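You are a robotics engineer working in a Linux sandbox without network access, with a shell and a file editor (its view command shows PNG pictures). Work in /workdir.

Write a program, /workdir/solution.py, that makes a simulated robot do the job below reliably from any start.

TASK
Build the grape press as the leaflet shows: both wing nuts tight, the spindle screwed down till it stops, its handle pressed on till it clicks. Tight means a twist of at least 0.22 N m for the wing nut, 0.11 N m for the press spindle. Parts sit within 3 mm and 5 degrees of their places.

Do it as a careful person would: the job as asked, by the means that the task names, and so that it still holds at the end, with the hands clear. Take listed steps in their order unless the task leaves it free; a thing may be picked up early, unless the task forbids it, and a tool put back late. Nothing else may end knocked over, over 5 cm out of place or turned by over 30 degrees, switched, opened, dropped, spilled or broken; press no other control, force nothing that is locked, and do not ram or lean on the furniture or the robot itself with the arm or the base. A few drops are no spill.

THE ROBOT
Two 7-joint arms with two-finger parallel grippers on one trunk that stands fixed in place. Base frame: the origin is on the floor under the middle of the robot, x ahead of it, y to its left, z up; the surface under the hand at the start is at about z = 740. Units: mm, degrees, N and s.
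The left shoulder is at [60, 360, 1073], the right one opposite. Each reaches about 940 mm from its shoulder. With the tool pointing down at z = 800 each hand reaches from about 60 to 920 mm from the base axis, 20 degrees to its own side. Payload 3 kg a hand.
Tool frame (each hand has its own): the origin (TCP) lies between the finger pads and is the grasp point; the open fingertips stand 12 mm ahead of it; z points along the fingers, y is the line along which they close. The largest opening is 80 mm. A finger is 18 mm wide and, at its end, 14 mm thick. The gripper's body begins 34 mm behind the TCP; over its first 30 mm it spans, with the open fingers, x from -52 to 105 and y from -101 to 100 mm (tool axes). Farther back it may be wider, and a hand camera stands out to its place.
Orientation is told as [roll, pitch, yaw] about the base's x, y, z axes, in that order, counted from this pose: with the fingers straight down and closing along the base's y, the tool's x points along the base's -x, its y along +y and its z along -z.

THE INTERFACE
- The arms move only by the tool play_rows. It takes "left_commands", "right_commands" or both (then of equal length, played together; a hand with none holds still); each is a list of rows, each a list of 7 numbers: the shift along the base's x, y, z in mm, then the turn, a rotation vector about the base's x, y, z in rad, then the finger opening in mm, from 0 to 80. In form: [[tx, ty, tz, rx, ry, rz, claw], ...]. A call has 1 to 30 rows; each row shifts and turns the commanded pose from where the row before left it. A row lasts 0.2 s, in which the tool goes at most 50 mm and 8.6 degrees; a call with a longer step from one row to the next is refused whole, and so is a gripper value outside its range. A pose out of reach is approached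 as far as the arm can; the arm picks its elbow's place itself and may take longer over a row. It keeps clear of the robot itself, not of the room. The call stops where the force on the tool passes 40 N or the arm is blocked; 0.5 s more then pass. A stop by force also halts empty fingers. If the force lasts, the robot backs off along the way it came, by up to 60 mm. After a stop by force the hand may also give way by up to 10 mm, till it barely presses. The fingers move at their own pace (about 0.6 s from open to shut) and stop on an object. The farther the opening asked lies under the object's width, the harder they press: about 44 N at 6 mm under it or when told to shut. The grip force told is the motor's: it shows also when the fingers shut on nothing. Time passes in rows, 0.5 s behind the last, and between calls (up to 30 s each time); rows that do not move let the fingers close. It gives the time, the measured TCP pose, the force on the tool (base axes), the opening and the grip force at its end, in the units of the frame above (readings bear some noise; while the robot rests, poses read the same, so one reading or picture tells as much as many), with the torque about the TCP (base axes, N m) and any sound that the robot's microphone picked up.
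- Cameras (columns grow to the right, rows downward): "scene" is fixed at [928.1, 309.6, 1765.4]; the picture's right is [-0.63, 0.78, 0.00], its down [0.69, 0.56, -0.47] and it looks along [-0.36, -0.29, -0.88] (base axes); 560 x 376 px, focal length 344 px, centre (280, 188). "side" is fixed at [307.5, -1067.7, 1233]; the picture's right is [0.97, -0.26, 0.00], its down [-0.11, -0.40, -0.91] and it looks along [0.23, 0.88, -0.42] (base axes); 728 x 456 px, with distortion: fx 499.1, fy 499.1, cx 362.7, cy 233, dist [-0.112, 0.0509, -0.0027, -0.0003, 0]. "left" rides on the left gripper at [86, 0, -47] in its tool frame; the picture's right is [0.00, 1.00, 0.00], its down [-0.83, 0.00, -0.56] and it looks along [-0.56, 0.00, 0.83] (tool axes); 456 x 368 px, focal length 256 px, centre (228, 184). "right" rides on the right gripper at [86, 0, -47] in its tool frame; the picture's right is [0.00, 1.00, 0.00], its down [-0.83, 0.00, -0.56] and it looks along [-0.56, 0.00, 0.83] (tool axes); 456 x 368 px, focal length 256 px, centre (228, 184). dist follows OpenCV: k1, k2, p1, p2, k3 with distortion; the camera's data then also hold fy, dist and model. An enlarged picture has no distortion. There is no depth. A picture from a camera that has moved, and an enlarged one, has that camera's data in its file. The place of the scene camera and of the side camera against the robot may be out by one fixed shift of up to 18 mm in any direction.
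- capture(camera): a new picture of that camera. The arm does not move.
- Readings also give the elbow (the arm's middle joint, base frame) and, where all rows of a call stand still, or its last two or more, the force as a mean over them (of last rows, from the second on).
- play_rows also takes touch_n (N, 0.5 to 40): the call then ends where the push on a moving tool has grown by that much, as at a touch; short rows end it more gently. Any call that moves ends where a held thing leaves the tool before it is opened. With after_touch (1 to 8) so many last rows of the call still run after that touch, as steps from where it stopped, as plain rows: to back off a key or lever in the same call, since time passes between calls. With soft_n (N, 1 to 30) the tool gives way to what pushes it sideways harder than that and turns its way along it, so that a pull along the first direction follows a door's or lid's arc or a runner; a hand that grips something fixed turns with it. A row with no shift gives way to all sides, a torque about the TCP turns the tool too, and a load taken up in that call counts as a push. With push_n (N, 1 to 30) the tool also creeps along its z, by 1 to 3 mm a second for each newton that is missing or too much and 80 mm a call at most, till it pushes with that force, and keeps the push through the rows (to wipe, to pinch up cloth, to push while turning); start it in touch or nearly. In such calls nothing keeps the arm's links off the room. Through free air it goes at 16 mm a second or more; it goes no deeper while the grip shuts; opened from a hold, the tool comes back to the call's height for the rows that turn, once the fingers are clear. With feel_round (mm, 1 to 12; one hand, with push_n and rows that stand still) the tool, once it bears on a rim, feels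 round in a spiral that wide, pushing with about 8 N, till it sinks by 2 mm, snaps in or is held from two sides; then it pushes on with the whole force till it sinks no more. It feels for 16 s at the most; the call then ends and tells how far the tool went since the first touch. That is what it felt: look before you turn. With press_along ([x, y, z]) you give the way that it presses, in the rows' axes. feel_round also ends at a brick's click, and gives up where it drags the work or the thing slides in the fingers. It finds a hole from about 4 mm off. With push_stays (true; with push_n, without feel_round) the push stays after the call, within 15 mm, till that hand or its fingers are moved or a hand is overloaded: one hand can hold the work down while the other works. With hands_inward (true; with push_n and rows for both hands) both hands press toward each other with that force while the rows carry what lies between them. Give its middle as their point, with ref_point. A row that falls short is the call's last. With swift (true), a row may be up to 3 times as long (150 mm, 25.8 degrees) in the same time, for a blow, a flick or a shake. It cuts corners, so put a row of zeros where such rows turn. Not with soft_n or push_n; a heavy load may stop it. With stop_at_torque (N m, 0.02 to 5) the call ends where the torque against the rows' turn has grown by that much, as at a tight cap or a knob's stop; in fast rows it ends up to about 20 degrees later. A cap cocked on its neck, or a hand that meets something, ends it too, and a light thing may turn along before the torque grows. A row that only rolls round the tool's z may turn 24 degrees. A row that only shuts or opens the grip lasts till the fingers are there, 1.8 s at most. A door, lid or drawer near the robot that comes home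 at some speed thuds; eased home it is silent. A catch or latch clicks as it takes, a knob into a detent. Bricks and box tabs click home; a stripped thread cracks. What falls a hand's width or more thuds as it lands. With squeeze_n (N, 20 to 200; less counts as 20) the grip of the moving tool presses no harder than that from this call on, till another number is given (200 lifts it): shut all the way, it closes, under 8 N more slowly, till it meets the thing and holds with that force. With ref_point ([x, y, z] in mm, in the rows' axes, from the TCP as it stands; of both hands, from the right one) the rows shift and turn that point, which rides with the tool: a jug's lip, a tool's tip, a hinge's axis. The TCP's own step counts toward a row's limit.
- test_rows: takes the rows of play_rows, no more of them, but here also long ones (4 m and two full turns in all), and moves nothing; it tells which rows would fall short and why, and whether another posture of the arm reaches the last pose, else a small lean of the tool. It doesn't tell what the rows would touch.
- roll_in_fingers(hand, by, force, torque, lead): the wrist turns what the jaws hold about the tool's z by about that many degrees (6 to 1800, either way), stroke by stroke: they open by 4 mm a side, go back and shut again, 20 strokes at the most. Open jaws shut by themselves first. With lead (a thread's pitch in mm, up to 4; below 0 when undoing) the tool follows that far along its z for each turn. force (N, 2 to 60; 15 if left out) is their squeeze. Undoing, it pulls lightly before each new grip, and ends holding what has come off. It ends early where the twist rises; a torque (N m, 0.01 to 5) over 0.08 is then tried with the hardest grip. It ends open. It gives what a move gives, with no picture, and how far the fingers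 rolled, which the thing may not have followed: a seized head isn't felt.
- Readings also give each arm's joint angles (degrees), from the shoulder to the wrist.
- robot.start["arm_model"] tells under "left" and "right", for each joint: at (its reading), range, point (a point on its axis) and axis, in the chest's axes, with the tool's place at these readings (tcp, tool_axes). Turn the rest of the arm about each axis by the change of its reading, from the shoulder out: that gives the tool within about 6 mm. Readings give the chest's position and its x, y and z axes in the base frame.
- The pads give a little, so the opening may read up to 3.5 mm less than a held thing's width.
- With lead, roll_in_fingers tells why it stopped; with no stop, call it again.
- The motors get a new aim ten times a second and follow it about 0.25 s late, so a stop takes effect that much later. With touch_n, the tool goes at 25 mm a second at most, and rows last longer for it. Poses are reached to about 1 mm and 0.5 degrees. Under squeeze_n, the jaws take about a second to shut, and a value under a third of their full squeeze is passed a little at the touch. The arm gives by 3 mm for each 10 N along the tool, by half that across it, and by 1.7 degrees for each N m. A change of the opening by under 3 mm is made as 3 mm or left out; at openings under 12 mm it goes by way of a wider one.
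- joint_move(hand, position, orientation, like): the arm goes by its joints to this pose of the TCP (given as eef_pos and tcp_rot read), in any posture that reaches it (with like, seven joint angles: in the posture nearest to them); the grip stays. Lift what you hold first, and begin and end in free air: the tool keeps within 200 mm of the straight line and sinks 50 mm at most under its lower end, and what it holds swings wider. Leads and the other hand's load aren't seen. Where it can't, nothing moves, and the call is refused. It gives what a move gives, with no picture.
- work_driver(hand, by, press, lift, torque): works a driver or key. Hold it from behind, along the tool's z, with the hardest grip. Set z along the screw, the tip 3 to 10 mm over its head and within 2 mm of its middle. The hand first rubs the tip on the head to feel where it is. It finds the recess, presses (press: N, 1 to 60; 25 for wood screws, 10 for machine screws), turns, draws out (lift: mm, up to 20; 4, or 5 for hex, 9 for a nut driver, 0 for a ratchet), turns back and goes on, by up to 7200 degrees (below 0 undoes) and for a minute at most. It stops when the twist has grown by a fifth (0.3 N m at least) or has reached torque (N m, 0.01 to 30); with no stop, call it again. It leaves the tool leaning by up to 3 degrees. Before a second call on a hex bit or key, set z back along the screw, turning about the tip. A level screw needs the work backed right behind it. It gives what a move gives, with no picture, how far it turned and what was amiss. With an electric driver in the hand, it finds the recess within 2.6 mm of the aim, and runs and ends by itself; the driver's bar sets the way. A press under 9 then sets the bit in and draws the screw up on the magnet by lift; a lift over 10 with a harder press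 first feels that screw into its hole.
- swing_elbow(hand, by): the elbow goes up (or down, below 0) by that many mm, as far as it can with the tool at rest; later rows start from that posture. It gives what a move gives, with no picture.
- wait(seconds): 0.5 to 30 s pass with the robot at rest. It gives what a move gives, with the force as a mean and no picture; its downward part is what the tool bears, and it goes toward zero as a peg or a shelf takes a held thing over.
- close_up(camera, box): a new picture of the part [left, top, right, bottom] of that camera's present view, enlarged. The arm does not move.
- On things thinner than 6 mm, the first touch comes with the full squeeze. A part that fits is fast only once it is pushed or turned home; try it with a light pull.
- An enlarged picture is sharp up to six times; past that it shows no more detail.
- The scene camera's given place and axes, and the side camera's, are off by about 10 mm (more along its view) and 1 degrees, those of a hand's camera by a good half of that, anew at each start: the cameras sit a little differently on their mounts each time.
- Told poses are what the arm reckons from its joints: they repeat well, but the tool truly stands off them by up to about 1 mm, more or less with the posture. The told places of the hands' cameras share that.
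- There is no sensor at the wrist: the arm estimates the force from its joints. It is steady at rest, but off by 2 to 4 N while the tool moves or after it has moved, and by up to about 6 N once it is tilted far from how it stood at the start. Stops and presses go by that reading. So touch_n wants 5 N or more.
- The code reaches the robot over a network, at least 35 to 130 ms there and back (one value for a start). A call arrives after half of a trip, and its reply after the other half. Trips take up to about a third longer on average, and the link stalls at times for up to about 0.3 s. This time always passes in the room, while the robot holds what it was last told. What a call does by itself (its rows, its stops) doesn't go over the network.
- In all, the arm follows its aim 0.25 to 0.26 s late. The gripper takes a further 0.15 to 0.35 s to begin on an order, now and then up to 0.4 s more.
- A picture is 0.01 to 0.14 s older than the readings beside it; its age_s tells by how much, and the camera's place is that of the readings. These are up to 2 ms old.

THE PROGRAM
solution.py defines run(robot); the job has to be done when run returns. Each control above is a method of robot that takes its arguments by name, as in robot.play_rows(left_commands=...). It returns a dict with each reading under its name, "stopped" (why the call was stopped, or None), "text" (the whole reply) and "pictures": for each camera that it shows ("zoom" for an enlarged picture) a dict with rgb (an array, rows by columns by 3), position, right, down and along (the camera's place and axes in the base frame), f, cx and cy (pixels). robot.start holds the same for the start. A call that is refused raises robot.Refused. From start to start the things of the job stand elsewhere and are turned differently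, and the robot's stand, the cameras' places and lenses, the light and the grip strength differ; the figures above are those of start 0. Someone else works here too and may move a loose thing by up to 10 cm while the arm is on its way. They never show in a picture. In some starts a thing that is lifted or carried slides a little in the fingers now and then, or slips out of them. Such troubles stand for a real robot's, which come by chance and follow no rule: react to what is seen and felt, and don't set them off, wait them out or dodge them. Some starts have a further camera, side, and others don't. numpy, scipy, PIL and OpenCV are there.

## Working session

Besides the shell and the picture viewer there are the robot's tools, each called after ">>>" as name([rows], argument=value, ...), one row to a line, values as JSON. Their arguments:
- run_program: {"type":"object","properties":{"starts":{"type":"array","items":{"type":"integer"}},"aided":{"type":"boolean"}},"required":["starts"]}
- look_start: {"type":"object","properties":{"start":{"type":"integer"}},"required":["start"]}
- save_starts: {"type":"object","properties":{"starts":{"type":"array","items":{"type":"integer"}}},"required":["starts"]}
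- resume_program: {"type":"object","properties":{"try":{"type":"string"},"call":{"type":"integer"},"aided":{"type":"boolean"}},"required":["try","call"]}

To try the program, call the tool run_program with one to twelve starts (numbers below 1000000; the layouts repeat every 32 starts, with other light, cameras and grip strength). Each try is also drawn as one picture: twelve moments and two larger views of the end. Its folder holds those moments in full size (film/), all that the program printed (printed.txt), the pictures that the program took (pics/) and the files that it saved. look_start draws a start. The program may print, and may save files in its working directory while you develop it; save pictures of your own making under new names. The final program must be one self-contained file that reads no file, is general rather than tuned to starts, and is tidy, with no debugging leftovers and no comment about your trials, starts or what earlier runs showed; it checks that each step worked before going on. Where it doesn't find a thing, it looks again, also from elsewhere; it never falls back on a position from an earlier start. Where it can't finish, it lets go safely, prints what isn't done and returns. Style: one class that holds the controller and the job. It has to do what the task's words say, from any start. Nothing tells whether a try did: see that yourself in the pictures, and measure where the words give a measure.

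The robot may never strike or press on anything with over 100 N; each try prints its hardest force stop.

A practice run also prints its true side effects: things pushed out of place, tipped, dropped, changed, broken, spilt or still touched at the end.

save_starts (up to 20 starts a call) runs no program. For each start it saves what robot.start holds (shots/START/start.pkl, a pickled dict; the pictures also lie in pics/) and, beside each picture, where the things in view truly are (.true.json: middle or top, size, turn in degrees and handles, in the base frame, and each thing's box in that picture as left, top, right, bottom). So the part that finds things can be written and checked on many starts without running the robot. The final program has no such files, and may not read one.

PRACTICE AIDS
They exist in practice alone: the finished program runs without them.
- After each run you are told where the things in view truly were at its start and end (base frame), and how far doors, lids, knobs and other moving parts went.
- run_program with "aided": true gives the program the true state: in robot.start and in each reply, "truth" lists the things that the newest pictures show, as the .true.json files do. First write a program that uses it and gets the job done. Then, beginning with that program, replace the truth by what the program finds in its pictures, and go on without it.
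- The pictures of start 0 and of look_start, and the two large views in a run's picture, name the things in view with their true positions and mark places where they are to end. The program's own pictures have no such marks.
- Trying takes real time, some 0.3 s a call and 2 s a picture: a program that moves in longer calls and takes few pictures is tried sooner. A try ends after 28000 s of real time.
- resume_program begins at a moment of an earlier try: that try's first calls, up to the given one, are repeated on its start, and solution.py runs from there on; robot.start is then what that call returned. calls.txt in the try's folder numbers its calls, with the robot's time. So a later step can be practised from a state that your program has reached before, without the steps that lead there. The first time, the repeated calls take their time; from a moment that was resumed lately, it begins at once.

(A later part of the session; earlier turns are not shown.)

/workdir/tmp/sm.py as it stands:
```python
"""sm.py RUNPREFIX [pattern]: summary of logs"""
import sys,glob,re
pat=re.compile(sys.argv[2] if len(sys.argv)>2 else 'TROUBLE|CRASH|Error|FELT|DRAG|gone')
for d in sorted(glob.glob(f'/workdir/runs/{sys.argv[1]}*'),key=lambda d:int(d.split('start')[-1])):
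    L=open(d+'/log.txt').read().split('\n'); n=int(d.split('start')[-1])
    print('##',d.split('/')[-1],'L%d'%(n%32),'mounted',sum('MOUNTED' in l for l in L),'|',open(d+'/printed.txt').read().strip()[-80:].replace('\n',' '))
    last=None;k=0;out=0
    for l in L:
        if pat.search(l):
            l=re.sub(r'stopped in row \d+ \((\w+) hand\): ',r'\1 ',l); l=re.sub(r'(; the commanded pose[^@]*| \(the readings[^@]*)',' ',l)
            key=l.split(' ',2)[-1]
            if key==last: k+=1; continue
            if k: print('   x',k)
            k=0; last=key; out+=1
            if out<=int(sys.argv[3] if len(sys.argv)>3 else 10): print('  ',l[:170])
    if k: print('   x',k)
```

>>> run_program(starts=[81,88,60,61,62,63,64,65,66,67,68,69])

```text
start 81: the program ran to its end; ended at 1665 s after 1074 calls; force stops 0; side effects: none; picture: runs/030_start81/film.png
truly, at the start (base frame, mm): oak stave middle [298.0, 175.0, 787.0], turned -173.0 degrees; oak stave middle [224.0, 232.0, 787.0], turned -91.0 degrees; oak stave middle [309.0, 44.0, 787.0], turned 13.0 degrees; oak stave middle [290.0, 124.0, 787.0], turned 99.0 degrees; oak stave middle [503.0, 326.0, 787.0], turned -81.0 degrees; oak stave middle [278.0, 308.0, 787.0], turned 61.0 degrees; oak stave middle [503.0, 401.0, 787.0], turned 102.0 degrees; oak stave middle [262.0, 435.0, 747.0], turned -88.0 degrees; wooden ram middle [562.0, 106.0, 781.0], turned 104.0 degrees; iron hoop middle [602.0, -56.0, 748.0], turned 73.0 degrees; spacer sleeve middle [470.0, -65.0, 758.0], turned 139.0 degrees; spacer sleeve middle [423.0, -129.0, 758.0], turned 44.0 degrees; oak crossbeam middle [258.0, -139.0, 752.0], turned -85.0 degrees; wing nut middle [427.0, -192.0, 750.0], turned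 172.0 degrees; wing nut middle [360.0, -48.0, 750.0], turned 88.0 degrees; press spindle middle [404.0, -425.0, 751.0], turned -79.0 degrees
truly, at the end (base frame, mm): oak stave middle [457.0, 54.0, 829.0], turned -158.0 degrees; oak stave middle [418.0, 54.0, 829.0], turned 157.0 degrees; oak stave middle [391.0, 119.0, 829.0], turned 68.0 degrees; oak stave middle [483.0, 119.0, 830.0], turned 112.0 degrees; oak stave middle [456.0, 146.0, 829.0], turned -22.0 degrees; oak stave middle [418.0, 147.0, 829.0], turned -157.0 degrees; oak stave middle [483.0, 81.0, 829.0], turned -113.0 degrees; oak stave middle [391.0, 81.0, 829.0], turned -68.0 degrees; wooden ram middle [437.0, 101.0, 845.0], turned 148.0 degrees; iron hoop middle [437.0, 100.0, 869.0], turned 90.0 degrees; spacer sleeve middle [437.0, 199.0, 873.0], turned -11.0 degrees; spacer sleeve middle [436.0, 1.0, 873.0], turned 157.0 degrees; oak crossbeam middle [437.0, 101.0, 903.0], turned -90.0 degrees; wing nut middle [437.0, 2.0, 919.0], turned -61.0 degrees; wing nut middle [437.0, 198.0, 919.0], turned -170.0 degrees; press spindle middle [437.0, 101.0, 930.0], turned 0.0 degrees
The press is built.

start 88: the program ran to its end; ended at 1484 s after 980 calls; force stops 0; side effects: none; picture: runs/030_start88/film.png
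truly, at the start (base frame, mm): oak stave middle [390.0, 35.0, 787.0], turned 42.0 degrees; oak stave middle [420.0, 379.0, 787.0], turned -91.0 degrees; oak stave middle [562.0, 397.0, 787.0], turned -170.0 degrees; oak stave middle [349.0, 376.0, 787.0], turned 101.0 degrees; oak stave middle [704.0, 102.0, 787.0], turned 107.0 degrees; oak stave middle [353.0, 80.0, 787.0], turned -40.0 degrees; oak stave middle [397.0, 109.0, 787.0], turned -35.0 degrees; oak stave middle [646.0, -45.0, 787.0], turned 93.0 degrees; wooden ram middle [607.0, 263.0, 781.0], turned -55.0 degrees; iron hoop middle [828.0, -50.0, 748.0], turned -76.0 degrees; spacer sleeve middle [612.0, -267.0, 758.0], turned 52.0 degrees; spacer sleeve middle [458.0, 59.0, 758.0], turned 64.0 degrees; oak crossbeam middle [395.0, -317.0, 752.0], turned -109.0 degrees; wing nut middle [580.0, 136.0, 750.0], turned -176.0 degrees; wing nut middle [500.0, -161.0, 750.0], turned -39.0 degrees; press spindle middle [805.0, -175.0, 751.0], turned 9.0 degrees
truly, at the end (base frame, mm): oak stave middle [556.0, -46.0, 829.0], turned -157.0 degrees; oak stave middle [518.0, 46.0, 829.0], turned -158.0 degrees; oak stave middle [583.0, -19.0, 829.0], turned -112.0 degrees; oak stave middle [518.0, -46.0, 829.0], turned -22.0 degrees; oak stave middle [556.0, 46.0, 829.0], turned 158.0 degrees; oak stave middle [491.0, -19.0, 829.0], turned 112.0 degrees; oak stave middle [491.0, 19.0, 829.0], turned 67.0 degrees; oak stave middle [583.0, 19.0, 829.0], turned 113.0 degrees; wooden ram middle [537.0, 0.0, 845.0], turned -129.0 degrees; iron hoop middle [537.0, -1.0, 869.0], turned 90.0 degrees; spacer sleeve middle [537.0, -98.0, 873.0], turned -98.0 degrees; spacer sleeve middle [537.0, 97.0, 873.0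], turned -87.0 degrees; oak crossbeam middle [538.0, 0.0, 903.0], turned -90.0 degrees; wing nut middle [537.0, 98.0, 919.0], turned 86.0 degrees; wing nut middle [537.0, -98.0, 919.0], turned 162.0 degrees; press spindle middle [538.0, 0.0, 930.0], turned -61.0 degrees
The press is built.

start 60: the program ran to its end; ended at 1297 s after 879 calls; force stops 0; side effects: none; picture: runs/030_start60/film.png
truly, at the start (base frame, mm): oak stave middle [487.0, 344.0, 787.0], turned -112.0 degrees; oak stave middle [437.0, 367.0, 787.0], turned -31.0 degrees; oak stave middle [542.0, 427.0, 787.0], turned 40.0 degrees; oak stave middle [653.0, 336.0, 787.0], turned 127.0 degrees; oak stave middle [689.0, 273.0, 787.0], turned 140.0 degrees; oak stave middle [821.0, 92.0, 787.0], turned 169.0 degrees; oak stave middle [755.0, 138.0, 787.0], turned -65.0 degrees; oak stave middle [537.0, 137.0, 787.0], turned 135.0 degrees; wooden ram middle [794.0, -72.0, 781.0], turned 38.0 degrees; iron hoop middle [727.0, -254.0, 748.0], turned -96.0 degrees; spacer sleeve middle [736.0, -463.0, 758.0], turned -126.0 degrees; spacer sleeve middle [568.0, -229.0, 758.0], turned -124.0 degrees; oak crossbeam middle [468.0, -270.0, 752.0], turned -94.0 degrees; wing nut middle [473.0, -13.0, 750.0], turned -157.0 degrees; wing nut middle [419.0, -70.0, 750.0], turned -67.0 degrees; press spindle middle [446.0, -72.0, 756.0], turned 66.0 degrees
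truly, at the end (base frame, mm): oak stave middle [656.0, -46.0, 829.0], turned 23.0 degrees; oak stave middle [618.0, -46.0, 829.0], turned 157.0 degrees; oak stave middle [591.0, 19.0, 830.0], turned 67.0 degrees; oak stave middle [683.0, -19.0, 829.0], turned 68.0 degrees; oak stave middle [591.0, -19.0, 829.0], turned 112.0 degrees; oak stave middle [656.0, 46.0, 829.0], turned -23.0 degrees; oak stave middle [618.0, 46.0, 829.0], turned -158.0 degrees; oak stave middle [683.0, 19.0, 829.0], turned -68.0 degrees; wooden ram middle [637.0, 0.0, 845.0], turned 53.0 degrees; iron hoop middle [636.0, 0.0, 869.0], turned -90.0 degrees; spacer sleeve middle [636.0, -98.0, 873.0], turned -125.0 degrees; spacer sleeve middle [638.0, 98.0, 873.0], turned 86.0 degrees; oak crossbeam middle [637.0, 1.0, 903.0], turned -90.0 degrees; wing nut middle [637.0, -98.0, 919.0], turned 15.0 degrees; wing nut middle [637.0, 98.0, 919.0], turned -78.0 degrees; press spindle middle [637.0, 1.0, 930.0], turned -59.0 degrees
The press is built.

start 61: the program ran to its end; ended at 1525 s after 1020 calls; force stops 0; side effects: none; picture: runs/030_start61/film.png
truly, at the start (base frame, mm): oak stave middle [576.0, 577.0, 787.0], turned -52.0 degrees; oak stave middle [430.0, 445.0, 787.0], turned -25.0 degrees; oak stave middle [595.0, 297.0, 787.0], turned 159.0 degrees; oak stave middle [733.0, 194.0, 787.0], turned 52.0 degrees; oak stave middle [754.0, 497.0, 787.0], turned 85.0 degrees; oak stave middle [801.0, 341.0, 787.0], turned 30.0 degrees; oak stave middle [649.0, 461.0, 787.0], turned -109.0 degrees; oak stave middle [429.0, 230.0, 787.0], turned -143.0 degrees; wooden ram middle [701.0, 307.0, 781.0], turned -1.0 degrees; iron hoop middle [834.0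, -28.0, 748.0], turned -11.0 degrees; spacer sleeve middle [589.0, -174.0, 758.0], turned 46.0 degrees; spacer sleeve middle [538.0, -244.0, 758.0], turned -7.0 degrees; oak crossbeam middle [496.0, -74.0, 752.0], turned -111.0 degrees; wing nut middle [708.0, -124.0, 750.0], turned 27.0 degrees; wing nut middle [650.0, -29.0, 750.0], turned -160.0 degrees; press spindle middle [827.0, -162.0, 751.0], turned -54.0 degrees
truly, at the end (base frame, mm): oak stave middle [656.0, 196.0, 829.0], turned 158.0 degrees; oak stave middle [656.0, 104.0, 830.0], turned 22.0 degrees; oak stave middle [618.0, 104.0, 829.0], turned 157.0 degrees; oak stave middle [683.0, 169.0, 829.0], turned -67.0 degrees; oak stave middle [617.0, 196.0, 829.0], turned -157.0 degrees; oak stave middle [683.0, 130.0, 830.0], turned -112.0 degrees; oak stave middle [591.0, 130.0, 829.0], turned -68.0 degrees; oak stave middle [591.0, 169.0, 830.0], turned 68.0 degrees; wooden ram middle [638.0, 151.0, 845.0], turned -2.0 degrees; iron hoop middle [637.0, 150.0, 869.0], turned -90.0 degrees; spacer sleeve middle [638.0, 52.0, 873.0], turned -103.0 degrees; spacer sleeve middle [636.0, 248.0, 873.0], turned -10.0 degrees; oak crossbeam middle [637.0, 150.0, 903.0], turned -90.0 degrees; wing nut middle [637.0, 52.0, 919.0], turned -16.0 degrees; wing nut middle [637.0, 248.0, 919.0], turned 158.0 degrees; press spindle middle [637.0, 150.0, 930.0], turned 135.0 degrees
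The press is built.

start 62: the program ran to its end; ended at 1512 s after 980 calls; force stops 0; side effects: none; picture: runs/030_start62/film.png
truly, at the start (base frame, mm): oak stave middle [657.0, 164.0, 787.0], turned -87.0 degrees; oak stave middle [447.0, 167.0, 787.0], turned -37.0 degrees; oak stave middle [517.0, 30.0, 787.0], turned 144.0 degrees; oak stave middle [473.0, 4.0, 787.0], turned 55.0 degrees; oak stave middle [751.0, 112.0, 787.0], turned 174.0 degrees; oak stave middle [541.0, 211.0, 799.0], turned 112.0 degrees; oak stave middle [678.0, 345.0, 787.0], turned -117.0 degrees; oak stave middle [587.0, 434.0, 787.0], turned 70.0 degrees; wooden ram middle [746.0, 209.0, 781.0], turned 168.0 degrees; iron hoop middle [657.0, -176.0, 748.0], turned -79.0 degrees; spacer sleeve middle [492.0, -90.0, 758.0], turned 84.0 degrees; spacer sleeve middle [795.0, 2.0, 758.0], turned 7.0 degrees; oak crossbeam middle [456.0, -250.0, 752.0], turned -88.0 degrees; wing nut middle [689.0, -483.0, 750.0], turned -14.0 degrees; wing nut middle [695.0, -295.0, 750.0], turned 77.0 degrees; press spindle middle [785.0, -254.0, 751.0], turned -20.0 degrees
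truly, at the end (base frame, mm): oak stave middle [656.0, -46.0, 829.0], turned -158.0 degrees; oak stave middle [618.0, -47.0, 829.0], turned 158.0 degrees; oak stave middle [591.0, 19.0, 829.0], turned 68.0 degrees; oak stave middle [683.0, 19.0, 829.0], turned 113.0 degrees; oak stave middle [656.0, 46.0, 830.0], turned 157.0 degrees; oak stave middle [618.0, 46.0, 829.0], turned 22.0 degrees; oak stave middle [683.0, -19.0, 830.0], turned 67.0 degrees; oak stave middle [591.0, -19.0, 830.0], turned -68.0 degrees; wooden ram middle [637.0, -1.0, 845.0], turned -177.0 degrees; iron hoop middle [637.0, -1.0, 869.0], turned -90.0 degrees; spacer sleeve middle [636.0, 97.0, 873.0], turned 83.0 degrees; spacer sleeve middle [636.0, -98.0, 873.0], turned 97.0 degrees; oak crossbeam middle [636.0, 0.0, 903.0], turned -90.0 degrees; wing nut middle [637.0, -98.0, 919.0], turned 161.0 degrees; wing nut middle [637.0, 98.0, 919.0], turned -12.0 degrees; press spindle middle [636.0, 0.0, 930.0], turned -30.0 degrees
The press is built.

start 63: the program ran to its end; ended at 21377 s after 10706 calls; force stops 1, the hardest at 40 N; side effects: none; picture: runs/030_start63/film.png
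truly, at the start (base frame, mm): oak stave middle [543.0, 50.0, 787.0], turned 74.0 degrees; oak stave middle [316.0, 153.0, 787.0], turned -129.0 degrees; oak stave middle [457.0, 298.0, 787.0], turned -2.0 degrees; oak stave middle [609.0, 235.0, 787.0], turned -142.0 degrees; oak stave middle [467.0, 40.0, 787.0], turned 150.0 degrees; oak stave middle [311.0, -34.0, 787.0], turned 90.0 degrees; oak stave middle [596.0, 302.0, 787.0], turned -12.0 degrees; oak stave middle [431.0, -73.0, 787.0], turned 131.0 degrees; wooden ram middle [652.0, 137.0, 781.0], turned -30.0 degrees; iron hoop middle [685.0, -106.0, 748.0], turned -60.0 degrees; spacer sleeve middle [532.0, -236.0, 758.0], turned 147.0 degrees; spacer sleeve middle [405.0, -231.0, 758.0], turned -177.0 degrees; oak crossbeam middle [340.0, -249.0, 752.0], turned -89.0 degrees; wing nut middle [406.0, -188.0, 750.0], turned 15.0 degrees; wing nut middle [641.0, -253.0, 750.0], turned -161.0 degrees; press spindle middle [689.0, -336.0, 751.0], turned -102.0 degrees
truly, at the end (base frame, mm): oak stave middle [518.0, -146.0, 829.0], turned 157.0 degrees; oak stave middle [491.0, -81.0, 829.0], turned 67.0 degrees; oak stave middle [583.0, -81.0, 829.0], turned 112.0 degrees; oak stave middle [583.0, -120.0, 829.0], turned 67.0 degrees; oak stave middle [491.0, -119.0, 830.0], turned 112.0 degrees; oak stave middle [557.0, -146.0, 829.0], turned 22.0 degrees; oak stave middle [556.0, -54.0, 829.0], turned -23.0 degrees; oak stave middle [518.0, -54.0, 830.0], turned -158.0 degrees; wooden ram middle [537.0, -100.0, 845.0], turned -30.0 degrees; iron hoop middle [538.0, -101.0, 869.0], turned -90.0 degrees; spacer sleeve middle [537.0, -2.0, 873.0], turned -153.0 degrees; spacer sleeve middle [538.0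, -198.0, 873.0], turned 112.0 degrees; oak crossbeam middle [776.0, -199.0, 856.0], turned -120.0 degrees; wing nut middle [406.0, -188.0, 750.0], turned 15.0 degrees; wing nut middle [641.0, -253.0, 750.0], turned -161.0 degrees; press spindle middle [689.0, -336.0, 751.0], turned -102.0 degrees
Not done: beam, nut, spindle, handle

start 64: the program ran to its end; ended at 1469 s after 962 calls; force stops 0; side effects: none; picture: runs/030_start64/film.png
truly, at the start (base frame, mm): oak stave middle [728.0, 267.0, 787.0], turned -107.0 degrees; oak stave middle [571.0, 333.0, 787.0], turned 1.0 degrees; oak stave middle [480.0, 23.0, 787.0], turned 68.0 degrees; oak stave middle [494.0, 317.0, 787.0], turned 36.0 degrees; oak stave middle [449.0, 110.0, 787.0], turned 80.0 degrees; oak stave middle [773.0, 99.0, 787.0], turned -43.0 degrees; oak stave middle [422.0, 19.0, 787.0], turned -101.0 degrees; oak stave middle [698.0, 87.0, 787.0], turned 23.0 degrees; wooden ram middle [747.0, 177.0, 781.0], turned -173.0 degrees; iron hoop middle [824.0, -228.0, 748.0], turned 42.0 degrees; spacer sleeve middle [779.0, -16.0, 758.0], turned -32.0 degrees; spacer sleeve middle [656.0, -245.0, 758.0], turned -83.0 degrees; oak crossbeam middle [448.0, -314.0, 752.0], turned -82.0 degrees; wing nut middle [476.0, -146.0, 750.0], turned -31.0 degrees; wing nut middle [602.0, -250.0, 750.0], turned 140.0 degrees; press spindle middle [492.0, -366.0, 760.0], turned -56.0 degrees
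truly, at the end (base frame, mm): oak stave middle [684.0, -119.0, 829.0], turned 67.0 degrees; oak stave middle [618.0, -146.0, 829.0], turned 157.0 degrees; oak stave middle [591.0, -81.0, 829.0], turned 68.0 degrees; oak stave middle [656.0, -54.0, 829.0], turned 157.0 degrees; oak stave middle [683.0, -81.0, 829.0], turned 113.0 degrees; oak stave middle [618.0, -54.0, 829.0], turned 22.0 degrees; oak stave middle [656.0, -146.0, 829.0], turned -157.0 degrees; oak stave middle [591.0, -119.0, 830.0], turned -68.0 degrees; wooden ram middle [637.0, -100.0, 845.0], turned 111.0 degrees; iron hoop middle [638.0, -100.0, 869.0], turned -90.0 degrees; spacer sleeve middle [638.0, -198.0, 873.0], turned 172.0 degrees; spacer sleeve middle [638.0, -2.0, 873.0], turned -158.0 degrees; oak crossbeam middle [637.0, -100.0, 903.0], turned -90.0 degrees; wing nut middle [637.0, -2.0, 919.0], turned -22.0 degrees; wing nut middle [637.0, -198.0, 919.0], turned 159.0 degrees; press spindle middle [637.0, -100.0, 930.0], turned -45.0 degrees
The press is built.

start 65: the program ran to its end; ended at 1367 s after 910 calls; force stops 0; side effects: none; picture: runs/030_start65/film.png
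truly, at the start (base frame, mm): oak stave middle [373.0, 464.0, 787.0], turned -115.0 degrees; oak stave middle [568.0, 508.0, 787.0], turned 146.0 degrees; oak stave middle [660.0, 223.0, 787.0], turned -171.0 degrees; oak stave middle [364.0, 143.0, 787.0], turned -106.0 degrees; oak stave middle [482.0, 227.0, 791.0], turned 103.0 degrees; oak stave middle [659.0, 420.0, 787.0], turned 120.0 degrees; oak stave middle [411.0, 205.0, 787.0], turned 154.0 degrees; oak stave middle [511.0, 544.0, 787.0], turned -3.0 degrees; wooden ram middle [673.0, 293.0, 781.0], turned -4.0 degrees; iron hoop middle [759.0, 3.0, 748.0], turned -162.0 degrees; spacer sleeve middle [578.0, -59.0, 758.0], turned 116.0 degrees; spacer sleeve middle [776.0, -311.0, 758.0], turned -172.0 degrees; oak crossbeam middle [357.0, -155.0, 752.0], turned -86.0 degrees; wing nut middle [394.0, 52.0, 750.0], turned -150.0 degrees; wing nut middle [368.0, -1.0, 750.0], turned -14.0 degrees; press spindle middle [485.0, -338.0, 751.0], turned 130.0 degrees
truly, at the end (base frame, mm): oak stave middle [518.0, 53.0, 829.0], turned -22.0 degrees; oak stave middle [557.0, 146.0, 829.0], turned 158.0 degrees; oak stave middle [491.0, 81.0, 829.0], turned -68.0 degrees; oak stave middle [583.0, 119.0, 829.0], turned -68.0 degrees; oak stave middle [518.0, 146.0, 829.0], turned -158.0 degrees; oak stave middle [584.0, 81.0, 830.0], turned 68.0 degrees; oak stave middle [491.0, 119.0, 829.0], turned 67.0 degrees; oak stave middle [556.0, 54.0, 829.0], turned 23.0 degrees; wooden ram middle [538.0, 101.0, 845.0], turned 11.0 degrees; iron hoop middle [537.0, 99.0, 869.0], turned 90.0 degrees; spacer sleeve middle [537.0, 198.0, 873.0], turned -35.0 degrees; spacer sleeve middle [537.0, 1.0, 873.0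], turned 38.0 degrees; oak crossbeam middle [537.0, 100.0, 903.0], turned -90.0 degrees; wing nut middle [537.0, 198.0, 919.0], turned 11.0 degrees; wing nut middle [537.0, 2.0, 919.0], turned -14.0 degrees; press spindle middle [537.0, 100.0, 930.0], turned -30.0 degrees
The press is built.

start 66: the program ran to its end; ended at 1554 s after 1075 calls; force stops 0; side effects: none; picture: runs/030_start66/film.png
truly, at the start (base frame, mm): oak stave middle [478.0, 420.0, 787.0], turned 74.0 degrees; oak stave middle [489.0, 293.0, 755.0], turned 80.0 degrees; oak stave middle [443.0, 167.0, 787.0], turned -79.0 degrees; oak stave middle [776.0, 419.0, 787.0], turned 85.0 degrees; oak stave middle [488.0, 507.0, 787.0], turned -32.0 degrees; oak stave middle [799.0, 270.0, 787.0], turned -7.0 degrees; oak stave middle [776.0, 64.0, 787.0], turned 26.0 degrees; oak stave middle [442.0, 33.0, 787.0], turned 135.0 degrees; wooden ram middle [717.0, 287.0, 781.0], turned 93.0 degrees; iron hoop middle [706.0, -120.0, 748.0], turned -7.0 degrees; spacer sleeve middle [574.0, -41.0, 758.0], turned -163.0 degrees; spacer sleeve middle [834.0, -93.0, 758.0], turned 27.0 degrees; oak crossbeam middle [536.0, -238.0, 752.0], turned -82.0 degrees; wing nut middle [803.0, -250.0, 750.0], turned -81.0 degrees; wing nut middle [508.0, 211.0, 750.0], turned 126.0 degrees; press spindle middle [773.0, -30.0, 751.0], turned -103.0 degrees
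truly, at the end (base frame, mm): oak stave middle [656.0, 146.0, 829.0], turned -22.0 degrees; oak stave middle [656.0, 53.0, 829.0], turned -157.0 degrees; oak stave middle [591.0, 119.0, 829.0], turned -113.0 degrees; oak stave middle [618.0, 54.0, 829.0], turned -22.0 degrees; oak stave middle [618.0, 146.0, 829.0], turned -157.0 degrees; oak stave middle [591.0, 81.0, 829.0], turned -67.0 degrees; oak stave middle [683.0, 81.0, 830.0], turned -113.0 degrees; oak stave middle [683.0, 119.0, 829.0], turned -68.0 degrees; wooden ram middle [637.0, 99.0, 845.0], turned 123.0 degrees; iron hoop middle [637.0, 99.0, 869.0], turned 90.0 degrees; spacer sleeve middle [637.0, 1.0, 873.0], turned -157.0 degrees; spacer sleeve middle [637.0, 198.0, 873.0], turned 41.0 degrees; oak crossbeam middle [638.0, 100.0, 903.0], turned 90.0 degrees; wing nut middle [637.0, 2.0, 919.0], turned 165.0 degrees; wing nut middle [637.0, 198.0, 919.0], turned -172.0 degrees; press spindle middle [638.0, 100.0, 930.0], turned 2.0 degrees
The press is built.

start 67: the program ran to its end; ended at 1511 s after 972 calls; force stops 0; side effects: none; picture: runs/030_start67/film.png
truly, at the start (base frame, mm): oak stave middle [551.0, 126.0, 787.0], turned 25.0 degrees; oak stave middle [613.0, 432.0, 799.0], turned -164.0 degrees; oak stave middle [712.0, 234.0, 787.0], turned -24.0 degrees; oak stave middle [726.0, 417.0, 787.0], turned 30.0 degrees; oak stave middle [491.0, 132.0, 787.0], turned -141.0 degrees; oak stave middle [610.0, 265.0, 799.0], turned 142.0 degrees; oak stave middle [806.0, 240.0, 787.0], turned 117.0 degrees; oak stave middle [623.0, 494.0, 787.0], turned 28.0 degrees; wooden ram middle [490.0, 332.0, 781.0], turned 4.0 degrees; iron hoop middle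 [728.0, -179.0, 748.0], turned -12.0 degrees; spacer sleeve middle [486.0, -172.0, 758.0], turned -114.0 degrees; spacer sleeve middle [817.0, 78.0, 758.0], turned -3.0 degrees; oak crossbeam middle [539.0, -158.0, 752.0], turned -93.0 degrees; wing nut middle [582.0, -384.0, 750.0], turned -96.0 degrees; wing nut middle [621.0, -325.0, 750.0], turned -41.0 degrees; press spindle middle [759.0, -351.0, 761.0], turned -84.0 degrees
truly, at the end (base frame, mm): oak stave middle [706.0, 4.0, 829.0], turned -158.0 degrees; oak stave middle [707.0, 96.0, 829.0], turned -22.0 degrees; oak stave middle [734.0, 69.0, 829.0], turned -67.0 degrees; oak stave middle [641.0, 70.0, 830.0], turned -112.0 degrees; oak stave middle [668.0, 4.0, 829.0], turned -23.0 degrees; oak stave middle [641.0, 31.0, 829.0], turned 112.0 degrees; oak stave middle [734.0, 31.0, 830.0], turned 67.0 degrees; oak stave middle [668.0, 96.0, 829.0], turned -157.0 degrees; wooden ram middle [687.0, 50.0, 845.0], turned 3.0 degrees; iron hoop middle [687.0, 50.0, 869.0], turned 90.0 degrees; spacer sleeve middle [688.0, 148.0, 873.0], turned 97.0 degrees; spacer sleeve middle [687.0, -48.0, 873.0], turned -158.0 degrees; oak crossbeam middle [686.0, 50.0, 903.0], turned -90.0 degrees; wing nut middle [687.0, 148.0, 919.0], turned 117.0 degrees; wing nut middle [687.0, -48.0, 919.0], turned -107.0 degrees; press spindle middle [686.0, 50.0, 930.0], turned 105.0 degrees
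The press is built.

start 68: the program ran to its end; ended at 1562 s after 1048 calls; force stops 0; side effects: none; picture: runs/030_start68/film.png
truly, at the start (base frame, mm): oak stave middle [458.0, 270.0, 787.0], turned 6.0 degrees; oak stave middle [532.0, 504.0, 787.0], turned -102.0 degrees; oak stave middle [472.0, 468.0, 787.0], turned -143.0 degrees; oak stave middle [652.0, 266.0, 787.0], turned 155.0 degrees; oak stave middle [798.0, 279.0, 787.0], turned -119.0 degrees; oak stave middle [513.0, 156.0, 787.0], turned 103.0 degrees; oak stave middle [448.0, 218.0, 787.0], turned -48.0 degrees; oak stave middle [430.0, 48.0, 787.0], turned -172.0 degrees; wooden ram middle [763.0, 144.0, 781.0], turned 121.0 degrees; iron hoop middle [762.0, -159.0, 748.0], turned -101.0 degrees; spacer sleeve middle [446.0, -84.0, 758.0], turned -68.0 degrees; spacer sleeve middle [796.0, -28.0, 758.0], turned 101.0 degrees; oak crossbeam middle [522.0, -266.0, 752.0], turned -114.0 degrees; wing nut middle [636.0, -132.0, 750.0], turned 52.0 degrees; wing nut middle [476.0, 82.0, 750.0], turned -116.0 degrees; press spindle middle [740.0, 34.0, 751.0], turned 9.0 degrees
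truly, at the end (base frame, mm): oak stave middle [618.0, 54.0, 830.0], turned -23.0 degrees; oak stave middle [656.0, 146.0, 829.0], turned 157.0 degrees; oak stave middle [683.0, 80.0, 829.0], turned -113.0 degrees; oak stave middle [656.0, 54.0, 829.0], turned 23.0 degrees; oak stave middle [591.0, 119.0, 830.0], turned 68.0 degrees; oak stave middle [618.0, 146.0, 829.0], turned -158.0 degrees; oak stave middle [683.0, 119.0, 829.0], turned -68.0 degrees; oak stave middle [591.0, 81.0, 830.0], turned -67.0 degrees; wooden ram middle [638.0, 100.0, 845.0], turned 152.0 degrees; iron hoop middle [638.0, 101.0, 869.0], turned -90.0 degrees; spacer sleeve middle [638.0, 2.0, 873.0], turned -68.0 degrees; spacer sleeve middle [637.0, 197.0, 873.0], turned 27.0 degrees; oak crossbeam middle [638.0, 100.0, 903.0], turned -90.0 degrees; wing nut middle [637.0, 2.0, 919.0], turned 86.0 degrees; wing nut middle [637.0, 198.0, 919.0], turned 159.0 degrees; press spindle middle [638.0, 100.0, 930.0], turned 105.0 degrees
The press is built.

start 69: the program ran to its end; ended at 2060 s after 1806 calls; force stops 0; side effects: none; picture: runs/030_start69/film.png
truly, at the start (base frame, mm): oak stave middle [851.0, 193.0, 787.0], turned 19.0 degrees; oak stave middle [488.0, 277.0, 787.0], turned -154.0 degrees; oak stave middle [507.0, 132.0, 787.0], turned 25.0 degrees; oak stave middle [598.0, 2.0, 787.0], turned -111.0 degrees; oak stave middle [501.0, 167.0, 787.0], turned 2.0 degrees; oak stave middle [647.0, 380.0, 787.0], turned -97.0 degrees; oak stave middle [540.0, 351.0, 787.0], turned -87.0 degrees; oak stave middle [712.0, 231.0, 787.0], turned 51.0 degrees; wooden ram middle [798.0, 281.0, 781.0], turned -105.0 degrees; iron hoop middle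 [689.0, -271.0, 748.0], turned 30.0 degrees; spacer sleeve middle [511.0, -156.0, 758.0], turned -172.0 degrees; spacer sleeve middle [936.0, -366.0, 758.0], turned -170.0 degrees; oak crossbeam middle [512.0, -320.0, 752.0], turned -90.0 degrees; wing nut middle [881.0, -121.0, 750.0], turned -57.0 degrees; wing nut middle [538.0, -67.0, 750.0], turned 31.0 degrees; press spindle middle [605.0, -322.0, 751.0], turned -63.0 degrees
truly, at the end (base frame, mm): oak stave middle [706.0, -4.0, 829.0], turned 158.0 degrees; oak stave middle [641.0, -31.0, 829.0], turned 67.0 degrees; oak stave middle [733.0, -69.0, 829.0], turned -113.0 degrees; oak stave middle [733.0, -31.0, 829.0], turned -68.0 degrees; oak stave middle [706.0, -97.0, 830.0], turned -158.0 degrees; oak stave middle [668.0, -4.0, 830.0], turned -157.0 degrees; oak stave middle [668.0, -97.0, 829.0], turned 158.0 degrees; oak stave middle [641.0, -69.0, 829.0], turned 113.0 degrees; wooden ram middle [687.0, -51.0, 845.0], turned 105.0 degrees; iron hoop middle [687.0, -49.0, 869.0], turned 90.0 degrees; spacer sleeve middle [687.0, -148.0, 873.0], turned 38.0 degrees; spacer sleeve middle [688.0, 48.0, 873.0], turned -172.0 degrees; oak crossbeam middle [687.0, -50.0, 903.0], turned 90.0 degrees; wing nut middle [732.0, -548.0, 747.0], turned 165.0 degrees; wing nut middle [687.0, -148.0, 919.0], turned -168.0 degrees; press spindle middle [599.0, -448.0, 751.0], turned -30.0 degrees
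Not done: nut, spindle, handle
```

```bash
cd /workdir; ls runs | tail -15; wc -l src/*.py; python tmp/sm.py 030 2>&1 | head -80
```

```text
029_start57
029_start58
029_start59
030_start60
030_start61
030_start62
030_start63
030_start64
030_start65
030_start66
030_start67
030_start68
030_start69
030_start81
030_start88
   166 src/a_geom.py
    84 src/b_shapes.py
   265 src/c_vision.py
   269 src/d_detect.py
   137 src/e_arm.py
   210 src/f_plan.py
   390 src/g_robot.py
   192 src/h_job.py
   265 src/i_handle.py
   125 src/j_run.py
    23 src/z_dev.py
  2126 total
## 030_start60 L28 mounted 17 | The press is built.
   790 1148 FELT spindle left -2.5 d[1.3 -1.8 -0.3|0.7 0.6 0.0] F [-0.4 -1.1  1.1]
## 030_start61 L29 mounted 17 | The press is built.
   938 1379 FELT spindle left -0.7 d[1.3 -2.8 -0.8|-1.1 -0.5 0.3] F [-2.   2.2  0.2]
## 030_start62 L30 mounted 17 | The press is built.
## 030_start63 L31 mounted 12 | Not done: beam, nut, spindle, handle
## 030_start64 L0 mounted 17 | The press is built.
   603 842 FELT beam left 0.5 d[-0.3 0.5 0.4|-0.2 -0.3 0.2] F [0.6 0.5 0.8]
   757 1111 FELT nut left -0.5 d[-0.4 -0.0 -0.7|-0.1 0.2 -0.1] F [2.3 1.8 0.6]
   866 1305 FELT spindle left -0.2 d[-0.5 0.7 -0.1|0.7 1.0 -0.1] F [-0.8  1.5  2.3]
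## 030_start65 L1 mounted 17 | The press is built.
## 030_start66 L2 mounted 17 | The press is built.
   281 334 TROUBLE left the held thing left the tool @move_part>lift_off
   391 469 FELT stave left -0.8 d[-0.8 0.1 -0.6|-0.1 0.3 -0.1] F [2.  0.4 0.1]
   679 891 FELT beam left 0.1 d[-0.1 1.3 -0.8|0.9 0.0 0.2] F [ 0.5  1.4 -0.7]
## 030_start67 L3 mounted 17 | The press is built.
   728 1073 FELT nut left -0.4 d[0.1 -0.5 -0.7|0.4 -0.5 -0.1] F [-0.7 -0.7  2.4]
## 030_start68 L4 mounted 17 | The press is built.
   201 189 plan spindle (738.9 75.9 746.6 y-87.7 t83.4) left lean 0 slide [23.  9.  0.] DRAG
   210 230 plan spindle (739.7 76.7 743.8 y-88.5 t82.1) left lean 0 slide [23.  9.  0.] DRAG
   228 266 plan spindle (738.4 77.5 746.6 y-87.3 t83.4) left lean 0 slide [23.  9.  0.] DRAG
   268 311 plan spindle (746.5 79.6 746.6 y-83.4 t83.4) left lean 0 slide [19. 16.  0.] DRAG
   277 329 plan spindle (746.5 79.4 746.6 y-83.0 t83.4) left lean 0 slide [19. 16.  0.] DRAG
   718 981 FELT beam left -0.2 d[0.3 0.3 -0.3|0.8 0.0 0.1] F [-0.9  1.4  2.9]
   749 1018 FELT nut left -1.0 d[-0.0 0.5 -1.5|-0.1 -0.3 0.0] F [0.  1.7 1.2]
## 030_start69 L5 mounted 14 | Not done: nut, spindle, handle
   189 207 TROUBLE the fingers missed the nut @move_part>move_part
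   224 236 gone nut (880.5 -121.5 740.0 y122.9 t0.0) 0.12
   236 265 TROUBLE right the held thing left the tool @move_part>travel
   768 1056 TROUBLE no nut can be picked up @move_part>step
   x 22
## 030_start81 L17 mounted 17 | The press is built.
## 030_start88 L24 mounted 17 | The press is built.
   614 863 FELT beam left 0.4 d[0.3 0.4 -0.5|0.2 0.1 0.4] F [-1.9  0.5 -0.4]
```

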